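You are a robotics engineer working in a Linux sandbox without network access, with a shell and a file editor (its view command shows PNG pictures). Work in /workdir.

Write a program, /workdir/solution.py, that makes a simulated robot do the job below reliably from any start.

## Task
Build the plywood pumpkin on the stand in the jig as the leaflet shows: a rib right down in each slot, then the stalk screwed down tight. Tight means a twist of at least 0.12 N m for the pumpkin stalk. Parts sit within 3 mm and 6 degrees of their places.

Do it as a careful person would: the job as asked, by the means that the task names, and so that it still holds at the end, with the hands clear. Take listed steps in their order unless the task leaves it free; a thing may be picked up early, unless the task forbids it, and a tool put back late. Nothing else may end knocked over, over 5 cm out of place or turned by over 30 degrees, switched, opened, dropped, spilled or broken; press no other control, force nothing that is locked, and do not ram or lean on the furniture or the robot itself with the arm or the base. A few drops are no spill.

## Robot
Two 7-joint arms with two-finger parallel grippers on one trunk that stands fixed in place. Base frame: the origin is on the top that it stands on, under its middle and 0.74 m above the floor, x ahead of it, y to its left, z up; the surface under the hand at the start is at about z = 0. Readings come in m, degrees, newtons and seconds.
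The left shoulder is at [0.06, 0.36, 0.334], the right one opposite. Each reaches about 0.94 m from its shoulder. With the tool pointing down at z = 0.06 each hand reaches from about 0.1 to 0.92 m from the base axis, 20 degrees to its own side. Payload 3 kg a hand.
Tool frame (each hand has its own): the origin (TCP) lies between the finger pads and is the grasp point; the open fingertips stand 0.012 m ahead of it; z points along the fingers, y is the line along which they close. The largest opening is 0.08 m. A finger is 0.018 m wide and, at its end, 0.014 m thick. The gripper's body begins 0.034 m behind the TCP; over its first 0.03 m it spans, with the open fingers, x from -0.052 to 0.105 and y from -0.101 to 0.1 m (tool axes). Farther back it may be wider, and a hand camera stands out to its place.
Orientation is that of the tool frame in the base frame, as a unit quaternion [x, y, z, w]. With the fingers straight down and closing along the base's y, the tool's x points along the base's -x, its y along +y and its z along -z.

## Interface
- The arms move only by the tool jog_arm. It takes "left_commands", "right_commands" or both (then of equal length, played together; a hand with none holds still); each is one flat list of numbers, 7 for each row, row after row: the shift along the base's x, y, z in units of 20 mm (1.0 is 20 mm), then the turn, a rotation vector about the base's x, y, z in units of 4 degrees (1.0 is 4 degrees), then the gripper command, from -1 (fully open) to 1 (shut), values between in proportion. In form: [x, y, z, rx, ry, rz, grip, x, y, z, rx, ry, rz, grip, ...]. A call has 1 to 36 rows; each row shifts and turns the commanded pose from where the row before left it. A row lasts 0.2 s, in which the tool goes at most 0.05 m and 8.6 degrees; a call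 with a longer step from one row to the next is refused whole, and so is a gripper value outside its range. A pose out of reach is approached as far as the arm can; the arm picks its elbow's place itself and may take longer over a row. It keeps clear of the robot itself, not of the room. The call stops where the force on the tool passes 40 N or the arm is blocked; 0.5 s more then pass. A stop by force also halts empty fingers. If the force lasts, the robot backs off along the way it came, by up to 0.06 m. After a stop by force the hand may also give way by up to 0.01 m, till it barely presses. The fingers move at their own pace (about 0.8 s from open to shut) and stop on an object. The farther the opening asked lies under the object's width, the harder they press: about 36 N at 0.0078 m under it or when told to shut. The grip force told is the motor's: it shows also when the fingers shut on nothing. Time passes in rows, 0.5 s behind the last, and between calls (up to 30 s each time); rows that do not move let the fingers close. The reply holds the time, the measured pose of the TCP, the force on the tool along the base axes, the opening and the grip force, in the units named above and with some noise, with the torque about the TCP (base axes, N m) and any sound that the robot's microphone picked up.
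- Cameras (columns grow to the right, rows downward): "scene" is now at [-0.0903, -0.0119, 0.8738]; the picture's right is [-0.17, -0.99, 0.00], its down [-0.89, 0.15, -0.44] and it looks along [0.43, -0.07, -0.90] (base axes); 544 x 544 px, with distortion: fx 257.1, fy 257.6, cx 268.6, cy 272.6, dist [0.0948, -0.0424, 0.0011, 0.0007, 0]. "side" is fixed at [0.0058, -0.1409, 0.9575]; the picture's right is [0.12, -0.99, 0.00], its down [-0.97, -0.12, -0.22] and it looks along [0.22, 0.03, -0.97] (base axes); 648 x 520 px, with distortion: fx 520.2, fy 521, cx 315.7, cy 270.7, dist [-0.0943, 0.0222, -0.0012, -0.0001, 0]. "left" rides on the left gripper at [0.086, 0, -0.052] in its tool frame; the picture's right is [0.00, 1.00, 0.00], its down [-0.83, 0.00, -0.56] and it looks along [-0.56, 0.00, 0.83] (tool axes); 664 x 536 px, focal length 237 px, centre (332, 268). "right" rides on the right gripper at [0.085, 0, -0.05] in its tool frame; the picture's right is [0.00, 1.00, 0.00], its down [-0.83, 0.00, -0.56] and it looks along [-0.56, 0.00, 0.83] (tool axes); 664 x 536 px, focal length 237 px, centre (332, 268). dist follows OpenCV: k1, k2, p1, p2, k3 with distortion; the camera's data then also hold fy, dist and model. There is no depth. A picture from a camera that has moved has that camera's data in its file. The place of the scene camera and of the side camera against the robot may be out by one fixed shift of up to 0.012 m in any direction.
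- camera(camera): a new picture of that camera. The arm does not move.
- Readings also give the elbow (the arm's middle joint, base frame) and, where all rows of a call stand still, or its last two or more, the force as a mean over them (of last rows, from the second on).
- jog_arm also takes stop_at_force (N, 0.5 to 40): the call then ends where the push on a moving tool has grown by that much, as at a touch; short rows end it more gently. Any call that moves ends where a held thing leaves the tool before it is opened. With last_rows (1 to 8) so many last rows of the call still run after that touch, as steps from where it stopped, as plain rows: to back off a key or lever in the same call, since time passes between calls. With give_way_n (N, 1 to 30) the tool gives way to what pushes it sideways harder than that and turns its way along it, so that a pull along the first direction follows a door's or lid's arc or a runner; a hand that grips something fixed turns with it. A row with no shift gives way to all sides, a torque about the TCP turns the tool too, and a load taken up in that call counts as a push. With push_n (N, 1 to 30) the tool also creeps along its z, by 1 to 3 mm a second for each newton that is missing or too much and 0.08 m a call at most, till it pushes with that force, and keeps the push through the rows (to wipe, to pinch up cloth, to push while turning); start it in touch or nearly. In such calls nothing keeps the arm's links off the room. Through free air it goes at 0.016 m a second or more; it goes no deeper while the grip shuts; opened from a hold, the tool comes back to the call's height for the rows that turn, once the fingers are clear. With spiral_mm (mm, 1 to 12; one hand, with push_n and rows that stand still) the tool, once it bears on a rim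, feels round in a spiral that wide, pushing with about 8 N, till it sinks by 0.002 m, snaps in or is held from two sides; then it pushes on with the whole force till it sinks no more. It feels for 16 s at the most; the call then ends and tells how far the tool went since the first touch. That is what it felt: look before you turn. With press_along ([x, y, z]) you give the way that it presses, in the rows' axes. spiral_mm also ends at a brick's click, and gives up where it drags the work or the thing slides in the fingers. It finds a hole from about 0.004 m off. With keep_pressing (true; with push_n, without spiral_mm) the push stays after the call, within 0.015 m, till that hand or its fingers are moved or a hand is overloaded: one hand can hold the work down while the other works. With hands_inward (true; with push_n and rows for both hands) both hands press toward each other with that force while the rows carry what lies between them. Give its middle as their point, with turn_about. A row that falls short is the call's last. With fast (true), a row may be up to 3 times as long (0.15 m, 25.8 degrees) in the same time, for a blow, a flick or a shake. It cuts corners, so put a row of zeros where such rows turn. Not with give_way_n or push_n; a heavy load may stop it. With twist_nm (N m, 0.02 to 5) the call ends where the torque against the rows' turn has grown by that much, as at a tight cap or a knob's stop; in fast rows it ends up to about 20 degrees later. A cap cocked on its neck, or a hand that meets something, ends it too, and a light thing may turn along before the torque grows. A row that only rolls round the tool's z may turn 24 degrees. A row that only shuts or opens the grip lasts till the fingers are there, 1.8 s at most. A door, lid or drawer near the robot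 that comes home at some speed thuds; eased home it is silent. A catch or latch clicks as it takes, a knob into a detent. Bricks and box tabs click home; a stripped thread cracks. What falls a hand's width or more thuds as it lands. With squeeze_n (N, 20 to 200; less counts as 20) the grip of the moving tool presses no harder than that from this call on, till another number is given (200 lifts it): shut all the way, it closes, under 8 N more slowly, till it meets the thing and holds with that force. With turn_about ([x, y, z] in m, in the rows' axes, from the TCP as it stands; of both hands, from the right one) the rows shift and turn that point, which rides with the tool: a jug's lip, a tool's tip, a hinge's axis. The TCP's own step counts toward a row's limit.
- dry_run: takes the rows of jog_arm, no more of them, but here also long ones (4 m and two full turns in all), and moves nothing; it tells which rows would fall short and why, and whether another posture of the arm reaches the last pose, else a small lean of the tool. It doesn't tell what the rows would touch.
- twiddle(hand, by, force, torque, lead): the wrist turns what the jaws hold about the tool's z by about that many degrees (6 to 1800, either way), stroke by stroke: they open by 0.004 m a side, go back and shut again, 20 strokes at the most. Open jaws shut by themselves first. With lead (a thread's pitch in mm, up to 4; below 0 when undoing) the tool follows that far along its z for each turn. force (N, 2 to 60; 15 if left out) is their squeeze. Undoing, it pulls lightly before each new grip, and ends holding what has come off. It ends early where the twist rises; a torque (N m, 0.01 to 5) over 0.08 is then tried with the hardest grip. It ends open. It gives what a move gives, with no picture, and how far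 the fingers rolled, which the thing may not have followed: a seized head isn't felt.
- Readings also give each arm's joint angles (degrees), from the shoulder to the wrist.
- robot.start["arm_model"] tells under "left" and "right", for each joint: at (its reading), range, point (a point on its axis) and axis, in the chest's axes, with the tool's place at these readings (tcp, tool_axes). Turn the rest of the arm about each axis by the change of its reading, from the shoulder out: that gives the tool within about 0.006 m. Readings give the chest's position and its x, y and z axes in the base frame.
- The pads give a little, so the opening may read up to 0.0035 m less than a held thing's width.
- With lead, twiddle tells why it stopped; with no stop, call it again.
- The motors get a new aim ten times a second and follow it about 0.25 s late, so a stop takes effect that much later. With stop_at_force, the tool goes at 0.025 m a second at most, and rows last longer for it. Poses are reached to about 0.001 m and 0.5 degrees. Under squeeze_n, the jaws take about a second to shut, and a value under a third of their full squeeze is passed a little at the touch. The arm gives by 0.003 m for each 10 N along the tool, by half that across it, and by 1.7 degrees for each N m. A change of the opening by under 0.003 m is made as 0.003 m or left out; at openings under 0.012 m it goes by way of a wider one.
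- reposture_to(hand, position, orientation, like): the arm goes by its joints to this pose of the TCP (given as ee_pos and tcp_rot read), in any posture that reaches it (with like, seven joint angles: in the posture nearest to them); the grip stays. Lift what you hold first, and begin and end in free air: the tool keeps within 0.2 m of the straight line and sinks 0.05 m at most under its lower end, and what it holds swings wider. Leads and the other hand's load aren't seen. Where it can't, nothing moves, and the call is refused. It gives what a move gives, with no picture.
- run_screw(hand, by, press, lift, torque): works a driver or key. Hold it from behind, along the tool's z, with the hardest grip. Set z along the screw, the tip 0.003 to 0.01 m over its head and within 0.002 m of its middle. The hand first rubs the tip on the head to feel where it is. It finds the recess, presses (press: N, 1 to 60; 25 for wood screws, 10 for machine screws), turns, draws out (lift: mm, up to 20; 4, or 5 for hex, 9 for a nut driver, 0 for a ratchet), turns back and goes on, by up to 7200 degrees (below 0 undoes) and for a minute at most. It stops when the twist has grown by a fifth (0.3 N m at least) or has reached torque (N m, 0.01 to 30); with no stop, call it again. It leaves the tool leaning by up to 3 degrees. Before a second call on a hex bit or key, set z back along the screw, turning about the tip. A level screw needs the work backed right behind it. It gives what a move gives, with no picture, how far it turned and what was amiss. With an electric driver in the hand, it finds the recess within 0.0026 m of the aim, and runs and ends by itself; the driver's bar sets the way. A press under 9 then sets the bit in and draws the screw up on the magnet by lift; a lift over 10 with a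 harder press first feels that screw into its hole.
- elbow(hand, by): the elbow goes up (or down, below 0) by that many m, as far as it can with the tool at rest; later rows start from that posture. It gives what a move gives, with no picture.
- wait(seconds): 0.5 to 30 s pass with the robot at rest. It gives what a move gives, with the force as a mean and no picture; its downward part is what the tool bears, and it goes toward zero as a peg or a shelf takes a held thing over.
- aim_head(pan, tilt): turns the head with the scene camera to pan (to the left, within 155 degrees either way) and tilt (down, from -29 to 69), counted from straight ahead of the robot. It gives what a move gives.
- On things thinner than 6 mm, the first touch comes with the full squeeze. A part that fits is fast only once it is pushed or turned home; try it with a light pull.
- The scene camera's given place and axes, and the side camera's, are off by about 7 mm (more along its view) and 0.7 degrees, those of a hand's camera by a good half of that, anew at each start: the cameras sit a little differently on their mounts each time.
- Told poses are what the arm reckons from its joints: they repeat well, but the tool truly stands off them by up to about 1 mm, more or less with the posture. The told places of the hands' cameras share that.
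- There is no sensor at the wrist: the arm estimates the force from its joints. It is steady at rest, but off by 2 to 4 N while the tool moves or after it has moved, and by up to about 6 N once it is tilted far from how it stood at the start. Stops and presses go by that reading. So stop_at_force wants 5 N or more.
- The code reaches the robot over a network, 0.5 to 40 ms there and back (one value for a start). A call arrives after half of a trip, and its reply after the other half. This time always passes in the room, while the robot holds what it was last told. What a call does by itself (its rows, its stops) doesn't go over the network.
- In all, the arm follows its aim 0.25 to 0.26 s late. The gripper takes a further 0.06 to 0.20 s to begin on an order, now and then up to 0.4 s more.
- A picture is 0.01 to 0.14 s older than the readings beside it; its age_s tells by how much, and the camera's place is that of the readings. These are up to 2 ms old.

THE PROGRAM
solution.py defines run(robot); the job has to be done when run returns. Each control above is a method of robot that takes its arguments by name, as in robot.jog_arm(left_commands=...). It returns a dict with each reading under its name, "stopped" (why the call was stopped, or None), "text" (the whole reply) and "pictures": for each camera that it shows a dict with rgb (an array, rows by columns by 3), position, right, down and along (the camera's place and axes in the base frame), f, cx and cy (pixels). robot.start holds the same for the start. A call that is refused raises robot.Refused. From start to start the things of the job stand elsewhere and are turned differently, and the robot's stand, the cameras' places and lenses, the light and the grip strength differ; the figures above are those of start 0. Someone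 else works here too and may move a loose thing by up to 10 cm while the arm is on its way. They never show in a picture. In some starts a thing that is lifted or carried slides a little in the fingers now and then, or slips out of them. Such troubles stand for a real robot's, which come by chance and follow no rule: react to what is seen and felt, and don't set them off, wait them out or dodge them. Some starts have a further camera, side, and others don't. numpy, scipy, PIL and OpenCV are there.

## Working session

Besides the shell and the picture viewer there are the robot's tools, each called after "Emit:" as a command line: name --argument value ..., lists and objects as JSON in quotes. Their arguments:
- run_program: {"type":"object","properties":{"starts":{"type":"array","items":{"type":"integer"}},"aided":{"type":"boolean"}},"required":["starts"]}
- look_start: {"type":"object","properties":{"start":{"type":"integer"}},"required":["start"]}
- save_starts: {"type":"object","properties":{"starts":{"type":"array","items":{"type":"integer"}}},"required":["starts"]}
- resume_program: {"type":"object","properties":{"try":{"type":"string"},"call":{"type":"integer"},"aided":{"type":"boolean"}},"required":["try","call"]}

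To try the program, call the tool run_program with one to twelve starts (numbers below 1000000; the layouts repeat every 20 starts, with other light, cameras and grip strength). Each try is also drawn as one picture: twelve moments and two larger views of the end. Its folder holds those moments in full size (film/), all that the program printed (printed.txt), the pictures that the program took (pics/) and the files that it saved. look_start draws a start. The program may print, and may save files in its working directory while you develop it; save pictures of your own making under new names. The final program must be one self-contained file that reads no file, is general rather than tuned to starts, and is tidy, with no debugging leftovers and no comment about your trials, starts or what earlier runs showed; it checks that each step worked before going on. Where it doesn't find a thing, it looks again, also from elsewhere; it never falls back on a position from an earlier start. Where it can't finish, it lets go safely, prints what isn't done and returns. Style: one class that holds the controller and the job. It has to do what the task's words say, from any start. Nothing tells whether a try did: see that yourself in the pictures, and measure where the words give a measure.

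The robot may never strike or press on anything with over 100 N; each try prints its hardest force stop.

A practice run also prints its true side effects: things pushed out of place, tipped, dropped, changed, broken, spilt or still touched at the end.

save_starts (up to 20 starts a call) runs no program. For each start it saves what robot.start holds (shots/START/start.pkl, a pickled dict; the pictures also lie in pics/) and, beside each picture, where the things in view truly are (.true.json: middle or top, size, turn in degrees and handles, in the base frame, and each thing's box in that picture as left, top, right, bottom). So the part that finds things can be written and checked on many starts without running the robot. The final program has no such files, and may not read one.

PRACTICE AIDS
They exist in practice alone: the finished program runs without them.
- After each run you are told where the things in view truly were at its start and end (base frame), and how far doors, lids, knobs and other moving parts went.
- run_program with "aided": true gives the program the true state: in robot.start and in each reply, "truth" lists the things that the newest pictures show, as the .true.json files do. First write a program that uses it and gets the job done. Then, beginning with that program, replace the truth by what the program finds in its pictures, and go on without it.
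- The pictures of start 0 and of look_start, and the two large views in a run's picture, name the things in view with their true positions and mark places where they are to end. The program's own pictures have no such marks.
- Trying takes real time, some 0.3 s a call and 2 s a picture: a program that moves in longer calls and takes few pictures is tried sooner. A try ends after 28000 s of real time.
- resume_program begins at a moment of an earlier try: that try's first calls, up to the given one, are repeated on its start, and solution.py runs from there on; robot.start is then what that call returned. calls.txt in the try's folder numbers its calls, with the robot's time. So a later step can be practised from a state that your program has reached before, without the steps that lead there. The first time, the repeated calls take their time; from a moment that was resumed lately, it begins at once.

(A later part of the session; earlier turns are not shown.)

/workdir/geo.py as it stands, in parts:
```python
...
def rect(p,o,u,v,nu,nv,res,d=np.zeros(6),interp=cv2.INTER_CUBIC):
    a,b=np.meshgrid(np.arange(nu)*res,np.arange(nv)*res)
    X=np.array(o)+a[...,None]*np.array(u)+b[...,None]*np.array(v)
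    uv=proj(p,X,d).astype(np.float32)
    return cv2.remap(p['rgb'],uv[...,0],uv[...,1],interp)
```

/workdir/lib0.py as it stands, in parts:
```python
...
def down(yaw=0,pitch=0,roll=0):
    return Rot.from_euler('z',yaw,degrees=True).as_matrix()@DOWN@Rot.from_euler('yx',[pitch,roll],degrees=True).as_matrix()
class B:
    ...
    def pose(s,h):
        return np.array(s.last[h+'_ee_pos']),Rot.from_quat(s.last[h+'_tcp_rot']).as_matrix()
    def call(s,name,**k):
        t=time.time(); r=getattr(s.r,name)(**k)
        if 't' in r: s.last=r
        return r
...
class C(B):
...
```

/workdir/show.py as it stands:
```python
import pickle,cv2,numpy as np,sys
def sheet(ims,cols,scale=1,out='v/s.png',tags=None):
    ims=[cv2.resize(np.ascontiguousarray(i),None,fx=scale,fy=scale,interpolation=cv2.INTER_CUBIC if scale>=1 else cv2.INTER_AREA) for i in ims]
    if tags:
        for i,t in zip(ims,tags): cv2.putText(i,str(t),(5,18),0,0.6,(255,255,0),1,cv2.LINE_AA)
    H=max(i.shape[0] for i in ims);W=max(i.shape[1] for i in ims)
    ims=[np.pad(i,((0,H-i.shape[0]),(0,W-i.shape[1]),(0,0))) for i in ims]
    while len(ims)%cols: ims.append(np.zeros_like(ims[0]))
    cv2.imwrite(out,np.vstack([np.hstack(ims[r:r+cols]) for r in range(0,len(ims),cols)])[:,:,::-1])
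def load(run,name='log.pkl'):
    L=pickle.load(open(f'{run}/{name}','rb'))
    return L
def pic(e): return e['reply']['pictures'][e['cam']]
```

View /workdir/v/s.png

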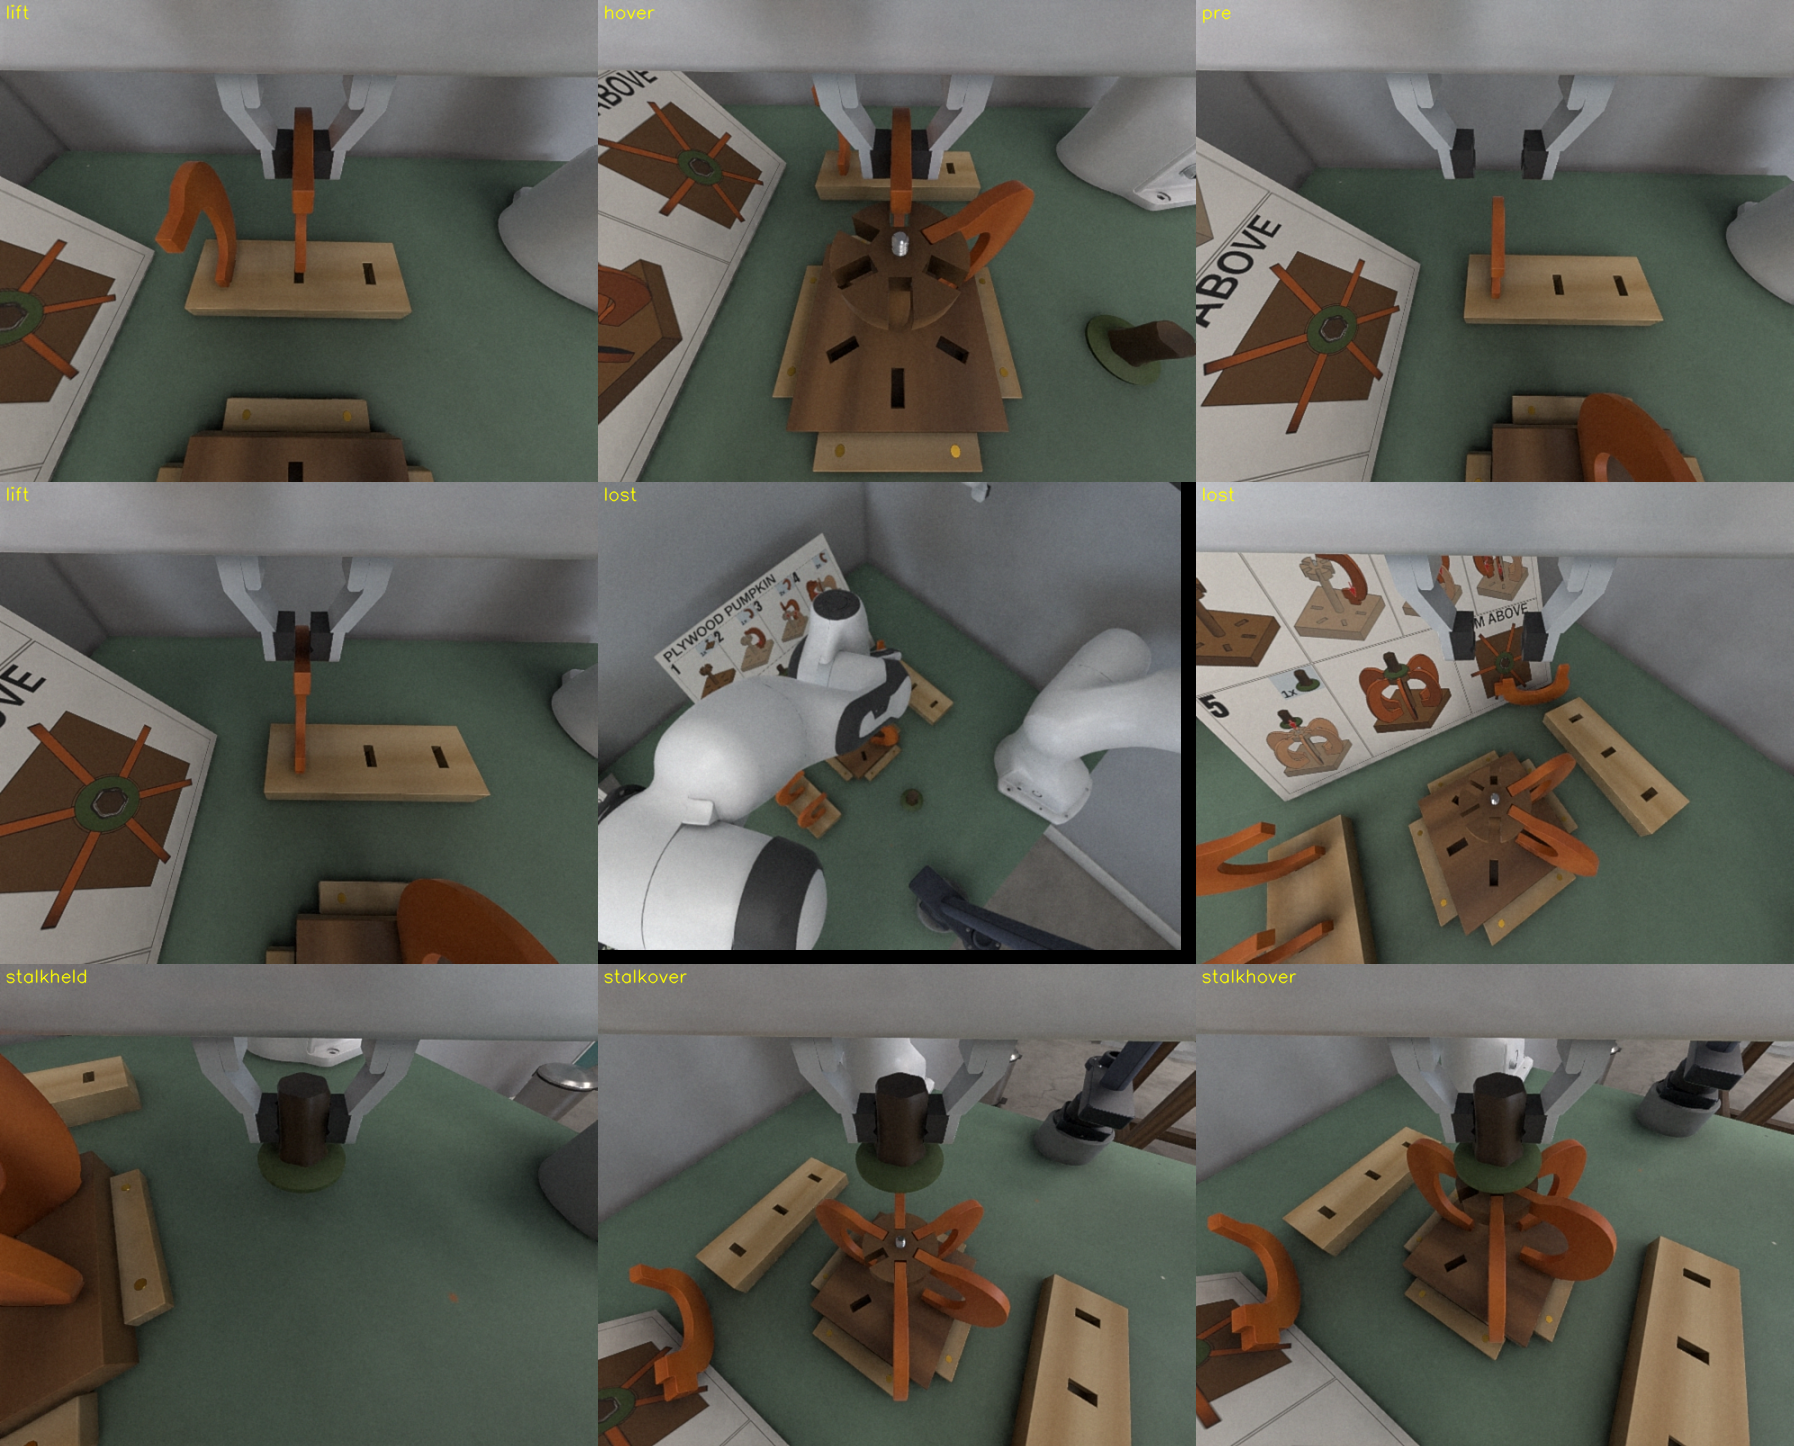

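```bash
cd /workdir
cat > ex6.py <<'E'
def run(robot):
    b=C(robot); h='left'
    def go(*a,**k):
        b.cmd[h]=b.pose(h); return b.go(h,*a,**k)
    p,_=b.pose(h); pr,_=b.pose('right')
    go([p[0],p[1],0.37],down(0))
    b.go('right',[pr[0],pr[1],0.45]); b.go('right',[0.32,-0.39,0.56])
    go([0.22,-0.12,0.25],down(-110),grip=-0.1)
    c=np.array([0.136,-0.257,0.03])
    best=np.degrees(np.arctan2(-0.36-c[1],0.06-c[0])); print(best)
    def scan():
        p0,R0=b.pose(h)
        for tilt in (0,15,25,35,45):
          out=[]
          for dy in (-100,-90,-75,-45,-15,0,15,45,75,90,100,180):
            a=np.radians(best); ax=np.array([np.sin(a),-np.cos(a),0])
            R=Rot.from_rotvec(ax*np.radians(tilt)).as_matrix()@down(best+dy); w=np.degrees(Rot.from_matrix(R@R0.T).as_rotvec())
            pre=c-R[:,2]*0.05-0.02*np.array([np.cos(a),np.sin(a),0]); mid=pre+[0.05,0.08,0.05]
            rows=[*((mid-p0)/0.02),*(w/4),-0.1,*((pre-mid)/0.02),0,0,0,-0.1,*((c-pre)/0.02),0,0,0,-0.1]
            t=robot.dry_run(left_commands=[float(x) for x in rows])['text']
            import re
            m=re.search(r'\(row (\d): (.*?); short by ([\d.]+)',t)
            out.append(f"{dy}:"+('OK' if 'every row' in t else f"{m[1]}{m[2].split()[-1]}{float(m[3])*1000:.0f}" if m else t[:60]))
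          print(tilt,' '.join(out))
    scan()
    print(b.last['right_joint angles'])
    r=b.call('reposture_to',hand='right',position=[0.42,-0.38,0.60],orientation=[0,1,0,0],like=[55,-10,-55,100,0,90,0]); print(r['right_joint angles'],r['right_elbow'],r['stopped'])
    scan()
E
cat lib0.py ex6.py > solution.py
```

```text
(no output)
```

Emit:
run_program --starts '[19]'

```text
start 19: the program ran to its end; ended at 11 s after 125 calls; force stops 0; side effects: none; picture: runs/007_start19/film.png
truly, at the start (base frame, m): pumpkin rib middle [0.3, 0.001, 0.067], turned 90.0 degrees; pumpkin rib middle [0.365, 0.001, 0.067], turned 90.0 degrees; pumpkin rib middle [0.43, 0.001, 0.067], turned 90.0 degrees; pumpkin rib middle [0.3, -0.371, 0.067], turned -90.0 degrees; pumpkin rib middle [0.365, -0.371, 0.067], turned -90.0 degrees; pumpkin rib middle [0.43, -0.371, 0.067], turned -90.0 degrees; pumpkin stalk middle [0.136, -0.257, 0.021], turned 167.0 degrees; pumpkin leaflet middle [0.585, -0.246, 0.133], turned -82.0 degrees; bow-tie wedge middle [0.395, 0.15, 0.007], turned -20.0 degrees; slotted oak stand middle [0.365, -0.185, 0.064], turned -90.0 degrees; bow-tie wedge middle [0.325, 0.15, 0.007], turned -120.0 degrees; grooved frame rail middle [0.36, 0.22, 0.011], turned 0.0 degrees; grooved frame rail middle [0.36, 0.29, 0.011], turned 0.0 degrees
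truly, at the end (base frame, m): pumpkin rib middle [0.3, 0.001, 0.067], turned 90.0 degrees; pumpkin rib middle [0.365, 0.001, 0.067], turned 90.0 degrees; pumpkin rib middle [0.43, 0.001, 0.067], turned 90.0 degrees; pumpkin rib middle [0.3, -0.371, 0.067], turned -90.0 degrees; pumpkin rib middle [0.365, -0.371, 0.067], turned -90.0 degrees; pumpkin rib middle [0.43, -0.371, 0.067], turned -90.0 degrees; pumpkin stalk middle [0.136, -0.257, 0.021], turned 167.0 degrees; slotted oak stand middle [0.365, -0.185, 0.064], turned -90.0 degrees; bow-tie wedge middle [0.325, 0.15, 0.007], turned -120.0 degrees; bow-tie wedge middle [0.395, 0.15, 0.007], turned -20.0 degrees; pumpkin leaflet middle [0.585, -0.246, 0.133], turned -82.0 degrees; grooved frame rail middle [0.36, 0.22, 0.011], turned 0.0 degrees
go t=1.2 [0.5211 0.0008 0.3702] err [-0.1  0.1  0.2] [0. 0. 0.] F[2.5, -1.1, -0.4] T[-0.1, 0.26, 0.0] w0.0802 []
go t=2.5 [ 0.3198 -0.4603  0.4503] err [ 0.  -0.3  0.3] [ 0.   -0.11  0.  ] F[-0.8, 0.3, -0.3] T[-0.1, 0.07, 0.01] w0.0802 []
go t=4.0 [ 0.3198 -0.3894  0.5603] err [-0.2  0.6  0.3] [-0.11  0.   -0.  ] F[-0.4, 1.4, 1.8] T[-0.25, 0.1, -0.09] w0.0802 []
go t=7.3 [ 0.2199 -0.1191  0.2497] err [-0.1  0.9 -0.3] [ 0.16 -0.03 -0.04] F[0.3, 0.1, 1.7] T[-0.06, 0.04, -0.01] w0.0441 []
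-126.4222834749835
0 -100:2body64 -90:2body64 -75:2body62 -45:2body28 -15:2body13 0:2body10 15:2body13 45:2body22 75:2body61 90:2body64 100:2body64 180:2body52
15 -100:2body30 -90:2body30 -75:2body28 -45:3body46 -15:3body32 0:3body28 15:3body32 45:3body46 75:2body28 90:2body30 100:2body30 180:2body6
25 -100:2body7 -90:2body7 -75:2body6 -45:3body23 -15:3body11 0:3body8 15:3body11 45:3body23 75:2body6 90:2body7 100:2body7 180:3body52
35 -100:3body46 -90:3body45 -75:3body44 -45:3body12 -15:OK 0:OK 15:OK 45:3body11 75:3body44 90:3body46 100:3body45 180:3body36
45 -100:3body23 -90:3body23 -75:3body22 -45:3body8 -15:OK 0:OK 15:OK 45:3body8 75:3body22 90:3body22 100:3body22 180:3body12
[12.7, -50.1, -9.6, 126.3, -7.7, 103.2, 4.8]
[36.5, -34.8, -24.2, 108.0, -14.2, 103.9, 12.7] [-0.0151, -0.4579, 0.6361] None
0 -100:2body64 -90:2body64 -75:2body62 -45:2body28 -15:2body13 0:2body10 15:2body13 45:2body22 75:2body62 90:2body64 100:2body64 180:2body50
15 -100:2body30 -90:2body30 -75:2body28 -45:3body48 -15:3body32 0:3body28 15:3body32 45:3body46 75:2body28 90:2body30 100:2body30 180:2body6
25 -100:2body7 -90:2body7 -75:2body6 -45:3body23 -15:3body11 0:3body8 15:3body11 45:3body23 75:2body7 90:2body7 100:2body7 180:3body52
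35 -100:3body46 -90:3body46 -75:3body44 -45:3body12 -15:OK 0:OK 15:OK 45:3body12 75:3body44 90:3body46 100:3body46 180:3body37
45 -100:3body23 -90:3body23 -75:3body22 -45:3body8 -15:OK 0:OK 15:OK 45:3body8 75:3body22 90:3body22 100:3body22 180:3body12
```

```bash
cd /workdir
cat > /tmp/a.py <<'E'
import sys; sys.path.insert(0,'/workdir')
from show import *; from geo import *
d=np.load('d0.npy')
L=[e for e in load('runs/004_start0') if e['tag']=='flat']
res=0.000125
a=np.radians(-65); u=np.array([np.cos(a),np.sin(a),0]); v=np.array([np.sin(a),-np.cos(a),0]); c=np.array([0.223,0.204,0.008])
im=rect(pic(L[3]),c-u*0.05+v*0.07,u,-v,800,1120,res,d).astype(np.float32)
R=cv2.GaussianBlur(im[...,0]-0.3*im[...,1],(0,0),2)
# hand-picked outline (pixels of the rectified picture), snapped to the red-channel edge
P=np.array([(94,172),(243,172),(328,120),(365,114),(412,110),(460,114),(505,130),(548,160),(585,198),(620,245),(648,300),(670,360),(685,430),(692,520),(687,610),(672,690),(648,760),(615,818),(568,868),(555,890),(528,912),(490,924),(436,925),(436,1012),(424,1024),(284,1024),(272,1012),(272,925),(222,925),(222,803),(305,779),(350,772),(390,757),(425,722),(452,672),(472,605),(481,530),(476,460),(460,400),(437,350),(405,312),(370,292),(335,285),(112,278),(94,260)],float)
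out=im.astype(np.uint8).copy(); cv2.polylines(out,[np.round(P*16).astype(np.int32)],True,(0,255,255),1,cv2.LINE_AA,4)
cv2.imwrite('v/s.png',out[:,:,::-1])
Q=np.c_[(P[:,0]-354)/8+45,(1024-P[:,1])/8+9]
print(np.round(Q,1).tolist())
E
python3 /tmp/a.py; python3 - <<'E'
import pickle,numpy as np
from scipy.spatial.transform import Rotation as Rot
for i in range(20):
    s=pickle.load(open(f'/workdir/shots/{i}/start.pkl','rb')); p=s['pictures']['left']
    R=Rot.from_quat(s['left_tcp_rot']).as_matrix()
    print(i,np.round((p['position']-s['left_ee_pos'])@R,4),np.round(p['along']@R,3),np.round(p['right']@R,3),p['f'],end=' | ' if i%2==0 else '\n')
E
```

```text
[[12.5, 115.5], [31.1, 115.5], [41.8, 122.0], [46.4, 122.8], [52.2, 123.2], [58.2, 122.8], [63.9, 120.8], [69.2, 117.0], [73.9, 112.2], [78.2, 106.4], [81.8, 99.5], [84.5, 92.0], [86.4, 83.2], [87.2, 72.0], [86.6, 60.8], [84.8, 50.8], [81.8, 42.0], [77.6, 34.8], [71.8, 28.5], [70.1, 25.8], [66.8, 23.0], [62.0, 21.5], [55.2, 21.4], [55.2, 10.5], [53.8, 9.0], [36.2, 9.0], [34.8, 10.5], [34.8, 21.4], [28.5, 21.4], [28.5, 36.6], [38.9, 39.6], [44.5, 40.5], [49.5, 42.4], [53.9, 46.8], [57.2, 53.0], [59.8, 61.4], [60.9, 70.8], [60.2, 79.5], [58.2, 87.0], [55.4, 93.2], [51.4, 98.0], [47.0, 100.5], [42.6, 101.4], [14.8, 102.2], [12.5, 104.5]]
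0 [ 0.0855  0.0005 -0.0517] [-0.563 -0.001  0.826] [-0.001  1.     0.001] 237.0 | 1 [ 0.087  -0.0001 -0.0517] [-0.561  0.001  0.828] [ 0.001  1.    -0.   ] 237.0
2 [ 0.0859 -0.0007 -0.0518] [-0.562  0.001  0.827] [0.003 1.    0.001] 237.0 | 3 [ 0.086  -0.0005 -0.0517] [-0.563 -0.     0.826] [0.    1.    0.001] 237.0
4 [ 0.0855 -0.0003 -0.0514] [-0.562  0.     0.827] [-0.     1.    -0.001] 237.0 | 5 [ 0.0857 -0.0001 -0.052 ] [-0.562 -0.001  0.827] [-0.001  1.     0.001] 237.0
6 [ 0.0831  0.0008 -0.0479] [-0.562 -0.002  0.827] [0.001 1.    0.002] 237.0 | 7 [ 0.0858 -0.0008 -0.0518] [-0.562  0.001  0.827] [ 0.001  1.    -0.001] 237.0
8 [ 0.0856 -0.0006 -0.0516] [-0.563 -0.001  0.827] [-0.001  1.     0.001] 237.0 | 9 [ 0.0855  0.0004 -0.0516] [-0.562 -0.     0.827] [-0.001  1.    -0.   ] 237.0
10 [ 0.0871  0.0004 -0.0516] [-0.562 -0.001  0.827] [-0.001  1.     0.001] 237.0 | 11 [ 0.0859 -0.0008 -0.0515] [-0.562 -0.001  0.827] [-0.     1.     0.001] 237.0
12 [ 0.0857 -0.0002 -0.0512] [-0.564 -0.     0.826] [-0.  1.  0.] 237.0 | 13 [ 0.0869  0.001  -0.0517] [-0.562  0.001  0.827] [ 0.     1.    -0.001] 237.0
14 [ 0.0858 -0.0007 -0.0513] [-0.563 -0.001  0.826] [-0.001  1.     0.   ] 237.0 | 15 [ 0.0865 -0.0011 -0.0517] [-0.562  0.001  0.827] [ 0.001  1.    -0.001] 237.0
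16 [ 0.0865 -0.0013 -0.0511] [-0.563  0.     0.827] [0.001 1.    0.   ] 237.0 | 17 [ 0.0871 -0.0009 -0.0513] [-0.562  0.001  0.827] [-0.001  1.    -0.001] 237.0
18 [ 0.0857 -0.0009 -0.052 ] [-0.561  0.     0.828] [-0.001  1.    -0.001] 237.0 | 19 [ 0.0859 -0.0007 -0.0517] [-0.561 -0.001  0.828] [-0.     1.     0.001] 237.0
```

View /workdir/v/s.png

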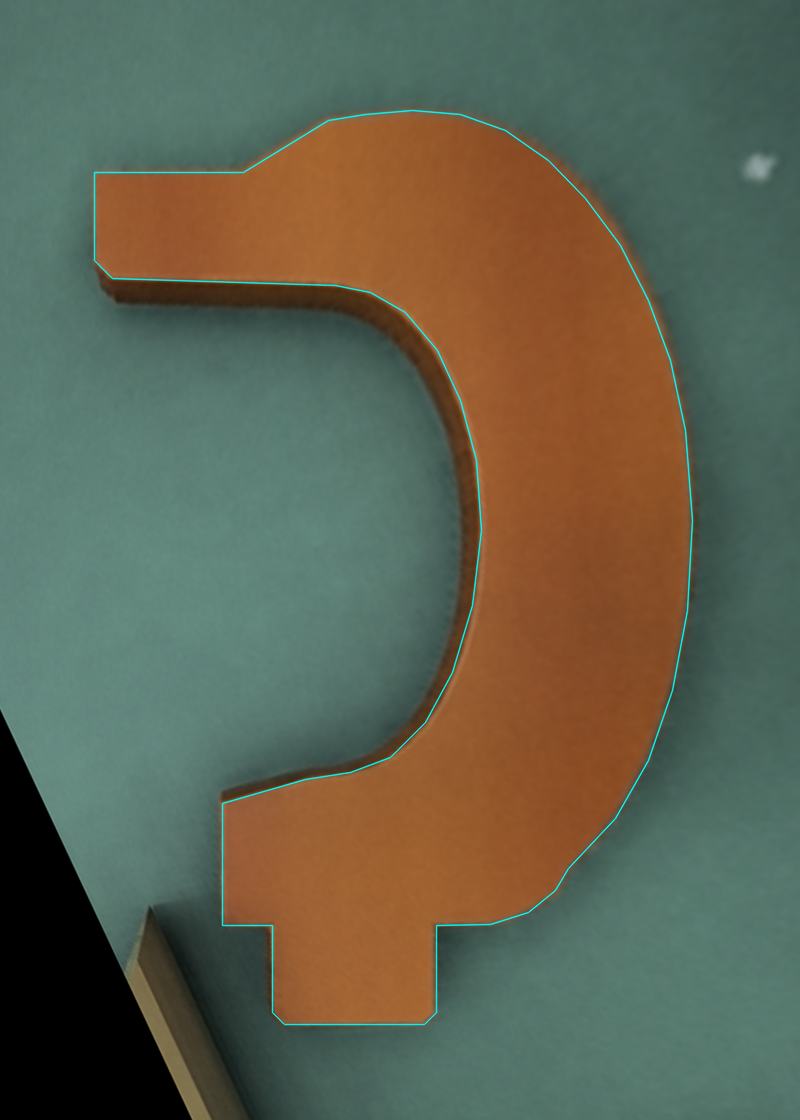

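```bash
cd /workdir; ls; cat lib0.py; cat ex5.py; cat show.py geo.py
```

```text
ba.py
d0.npy
ex1.py
ex2.py
ex3.py
ex4.py
ex5.py
ex6.py
geo.py
lib0.py
pics
runs
shots
show.py
solution.py
start0
v
import numpy as np, pickle, time
from scipy.spatial.transform import Rotation as Rot
DOWN=np.diag([-1.,1.,-1.])
def down(yaw=0,pitch=0,roll=0):
    return Rot.from_euler('z',yaw,degrees=True).as_matrix()@DOWN@Rot.from_euler('yx',[pitch,roll],degrees=True).as_matrix()
class B:
    def __init__(s,robot):
        s.r=robot; s.last=robot.start; s.grip={'left':-1,'right':-1}; s.log=[]
    def pose(s,h):
        return np.array(s.last[h+'_ee_pos']),Rot.from_quat(s.last[h+'_tcp_rot']).as_matrix()
    def call(s,name,**k):
        t=time.time(); r=getattr(s.r,name)(**k)
        if 't' in r: s.last=r
        return r
    def go(s,h,p=None,R=None,step=0.04,astep=8,grip=None,**k):
        p0,R0=s.pose(h)
        p=p0 if p is None else np.array(p,float); R=R0 if R is None else R
        if grip is not None: s.grip[h]=grip
        d=p-p0; w=np.degrees(Rot.from_matrix(R@R0.T).as_rotvec())
        n=max(1,int(np.ceil(max(np.linalg.norm(d)/step,np.linalg.norm(w)/astep))))
        row=[*(d/n/0.02),*(w/n/4),s.grip[h]]
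        while n>0:
            m=min(n,36); n-=m
            r=s.call('jog_arm',**{h+'_commands':[float(x) for x in row*m]},**k)
            if r['stopped']: break
        p1,R1=s.pose(h)
        print(f"go {h} t={r['t']} {np.round(p1,4)} err {np.round((p1-p)*1000,1)} {np.round(np.degrees(Rot.from_matrix(R1@R.T).as_rotvec()),2)} F{r[h+'_contact_force']} T{r[h+'_torque']} w{r[h+'_gripper_width']} q{r[h+'_joint angles']} {r['stopped']} {list(r.get('pictures',{}))}")
        return r
    def snap(s,cam,tag=''):
        r=s.call('camera',camera=cam)
        s.log.append(dict(tag=tag,cam=cam,reply=r))
        return r
    def save(s,name='log.pkl'):
        pickle.dump(s.log,open(name,'wb'))
class C(B):
    def __init__(s,robot):
        super().__init__(robot); s.cmd={h:s.pose(h) for h in ('left','right')}
    def info(s,h,r,p=None,R=None,tag='go'):
        p1,R1=s.pose(h)
        e=f"err {np.round((p1-p)*1000,1)} {np.round(np.degrees(Rot.from_matrix(R1@R.T).as_rotvec()),2)}" if p is not None else ''
        extra=[l for l in r['text'].split('\n') if not l.startswith(('t:','left_','right_','chest','head','left joints','right joints'))]
        print(f"{tag} t={r['t']} {np.round(p1,4)} {e} F{r[h+'_contact_force']} T{r[h+'_torque']} w{r[h+'_gripper_width']} {extra}")
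    def go(s,h,p=None,R=None,step=0.04,astep=8,grip=None,**k):
        p0,R0=s.cmd[h]
        p=p0 if p is None else np.array(p,float); R=R0 if R is None else R
        if grip is not None: s.grip[h]=grip
        d=p-p0; w=np.degrees(Rot.from_matrix(R@R0.T).as_rotvec())
        n=max(1,int(np.ceil(max(np.linalg.norm(d)/step,np.linalg.norm(w)/astep))),k.pop('rows',1))
        row=[*(d/n/0.02),*(w/n/4),s.grip[h]]
        while n>0:
            m=min(n,36); n-=m
            r=s.call('jog_arm',**{h+'_commands':[float(x) for x in row*m]},**k)
            if r['stopped']: break
        s.cmd[h]=s.pose(h) if r['stopped'] or 'push_n' in k else (p,R)
        s.info(h,r,p,R)
        return r
    def settle(s,h,p,R,n=3):
        for i in range(n):
            p1,R1=s.pose(h); pc,Rc=s.cmd[h]
            s.go(h,pc+(np.array(p)-p1),R@R1.T@Rc)
            s.info(h,s.last,np.array(p),R,'   settle')
    def truth(s,name):
        r=s.snap('side' if 'side' in s.r.start['pictures'] else 'scene','truth')
        print('   TRUTH',[(t['centre'],t['yaw'],t['tilt']) for t in r.get('truth',[]) if name in t['name']])
def run(robot):
    b=C(robot); h='left'
    def go(*a,**k):
        b.cmd[h]=b.pose(h); return b.go(h,*a,**k)
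    def snap(tag):
        r=b.snap(h,tag); b.log[-1]['state']={k:v for k,v in b.last.items() if k not in('pictures','text')}; b.T=r['truth']; return r
    def things(name,r=None): return [t for t in (r or b.log[-1]['reply'])['truth'] if name in t['name']]
    def near(name,p,r=None):
        t=things(name,r); 
        return min(t,key=lambda t:np.linalg.norm(np.array(t['centre'])-p)) if t else None
    def inhand(name,tag):
        p,R=b.pose(h); t=near(name,p,b.last)
        if t: print('   INHAND',tag,np.round((np.array(t['centre'])-p)@R*1000,1),t['centre'],t['yaw'],t['tilt'],t['foot_top_z'])
    def lean(yaw,tilt): return down(yaw,tilt)
    try:
        p,_=b.pose(h); pr,_=b.pose('right')
        go([p[0],p[1],0.37],down(0))
        b.go('right',[pr[0],pr[1],0.45]); b.go('right',[0.32,-0.39,0.56])
        go([0.30,-0.05,0.36],down(-90)); snap('over')
        S=np.array(things('stand')[0]['centre']); S[2]=0
        ribs=[np.array(t['centre']) for t in things('rib')]
        for yaw,back,z in((-150,0.02,0.2),(-90,0.02,0.2),(-30,0.02,0.2),(10,0.04,0.2)):
            a=np.radians(yaw)
            go(S+[-back*np.cos(a),-back*np.sin(a),z],down(yaw)); snap('cal')
        for side,dx,az in((-1,-.065,-150),(-1,0,-90),(-1,.065,-30),(1,.065,30),(1,0,90),(1,-.065,150)):
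            print('== RIB',az)
            g=S+[dx,side*(0.135+0.049),0.112]
            tilt=-10 if np.hypot(g[0]-0.06,g[1]-0.36)>0.78 else 0
            R=down(-90,tilt)
            go([g[0],g[1],0.17],R,grip=0.4); snap('pre')
            go(g+[0,0,0.03],R)
            go(g,R,step=0.01,stop_at_force=8)
            go(grip=1); inhand('rib','grasp'); 
            go(g+[0,0,0.03],R,step=0.01); snap('lift'); inhand('rib','lift')
            a=np.radians(az); t=S+[0.049*np.cos(a),0.049*np.sin(a),0.112]
            R=down(-90+az-90*side,tilt)
            go(t+[0,0,0.03],R,step=0.025,astep=6); inhand('rib','carried')
            if b.last['left_gripper_width']<0.004: 
                snap('lost'); print('LOST',things('rib')); b.snap('side','lost'); go(b.pose(h)[0]+[0,0,0.08],grip=0.4); snap('lost'); continue
            go(t+[0,0,0.018],R); snap('hover'); inhand('rib','hover')
            p,_=b.pose(h)
            go(t+[0,0,-0.004],R,step=0.002,stop_at_force=5)
            if b.pose(h)[0][2]>0.116:
                snap('stuck'); go(rows=1,push_n=10,spiral_mm=3)
            inhand('rib','in')
            go(grip=0.4); go(t+[0,0,0.058],R,step=0.02); snap('after')
        go([S[0]-0.1,S[1]-0.02,0.24],down(-110),grip=-0.2); snap('stalkfind')
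        if not things('stalk'): go([0.2,-0.1,0.3],down(-110)); snap('stalkfind')
        st=things('stalk')[0]; c=np.array(st['centre']); print(st)
        p0,R0=b.pose(h); ok=[]
        for tilt in (0,-20,20,35):
          for yaw in range(-200,-19,20):
            R=down(yaw,tilt); w=np.degrees(Rot.from_matrix(R@R0.T).as_rotvec())
            g=np.array([c[0],c[1],0.028]); pre=g-R[:,2]*0.13
            rows=[*((pre-p0)/0.02),*(w/4),-0.2,*((g-pre)/0.02),0,0,0,-0.2]
            r=robot.dry_run(left_commands=[float(x) for x in rows])
            if 'every row' in r['text']: ok.append((tilt,yaw))
        print('DRY',ok)
        best=np.degrees(np.arctan2(-0.36-c[1],0.06-c[0]))
        ok0=[y for t,y in ok if t==0]
        if not ok0: return
        yaw=min(ok0,key=lambda y:abs(y-best)); R=down(yaw)
        go([c[0],c[1],0.158],R); snap('stalkpre')
        go([c[0],c[1],0.08],R); snap('stalkpre'); c=np.array(things('stalk')[0]['centre'])
        go([c[0],c[1],0.028],R,step=0.01,stop_at_force=8)
        go(grip=1); inhand('stalk','grasp')
        go([c[0],c[1],0.06],R); snap('stalkheld'); inhand('stalk','lift')
        go([c[0],c[1],0.18],R); R=down(-150)
        go(S+[0.03*np.cos(np.radians(-150)),0.03*np.sin(np.radians(-150)),0.20],R); snap('stalkover'); inhand('stalk','over')
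        if b.last['left_gripper_width']<0.004: print('LOST',things('stalk')); b.snap('side','lost'); return
        go(S+[0,0,0.165],R); snap('stalkhover'); inhand('stalk','over')
        e=np.array(things('stand')[0]['centre'])-things('stalk')[0]['centre']; e[2]=0
        p=b.pose(h)[0]+e
        go(p,R)
        go([p[0],p[1],0.14],R,step=0.0015,stop_at_force=5); snap('stalkon'); inhand('stalk','on'); print(things('stand'))
        go(rows=1,push_n=8,spiral_mm=3); inhand('stalk','spiral')
        for k in range(3):
            r=b.call('jog_arm',left_commands=[0,0,0,0,0,-3,1]*3+[0,0,0,0,0,-0.5,1]*0,push_n=5); b.info(h,r,tag='TURN'); inhand('stalk','turn')
        for k in range(3):
            r=b.call('twiddle',hand=h,by=1800,force=15,torque=0.2,lead=1.0); b.info(h,r,tag='TW'); inhand('stalk','tw')
            if r['stopped']: break
        go(grip=-0.5); go(b.pose(h)[0]+[0,0,0.06]); snap('end'); inhand('stalk','end')
    finally:
        b.save()
import pickle,cv2,numpy as np,sys
def sheet(ims,cols,scale=1,out='v/s.png',tags=None):
    ims=[cv2.resize(np.ascontiguousarray(i),None,fx=scale,fy=scale,interpolation=cv2.INTER_CUBIC if scale>=1 else cv2.INTER_AREA) for i in ims]
    if tags:
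        for i,t in zip(ims,tags): cv2.putText(i,str(t),(5,18),0,0.6,(255,255,0),1,cv2.LINE_AA)
    H=max(i.shape[0] for i in ims);W=max(i.shape[1] for i in ims)
    ims=[np.pad(i,((0,H-i.shape[0]),(0,W-i.shape[1]),(0,0))) for i in ims]
    while len(ims)%cols: ims.append(np.zeros_like(ims[0]))
    cv2.imwrite(out,np.vstack([np.hstack(ims[r:r+cols]) for r in range(0,len(ims),cols)])[:,:,::-1])
def load(run,name='log.pkl'):
    L=pickle.load(open(f'{run}/{name}','rb'))
    return L
def pic(e): return e['reply']['pictures'][e['cam']]
import numpy as np, cv2
from scipy.spatial.transform import Rotation as Rot
def campose(p,d=np.zeros(6)):
    R=np.stack([p['right'],p['down'],p['along']],1); R=Rot.from_matrix(R).as_matrix()
    return np.array(p['position'])+R@d[:3], R@Rot.from_rotvec(d[3:]).as_matrix()
def proj(p,X,d=np.zeros(6)):
    c,R=campose(p,d); Y=(np.asarray(X)-c)@R
    return Y[...,:2]/Y[...,2:]*p['f']+[p['cx'],p['cy']]
def rect(p,o,u,v,nu,nv,res,d=np.zeros(6),interp=cv2.INTER_CUBIC):
    a,b=np.meshgrid(np.arange(nu)*res,np.arange(nv)*res)
    X=np.array(o)+a[...,None]*np.array(u)+b[...,None]*np.array(v)
    uv=proj(p,X,d).astype(np.float32)
    return cv2.remap(p['rgb'],uv[...,0],uv[...,1],interp)
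```

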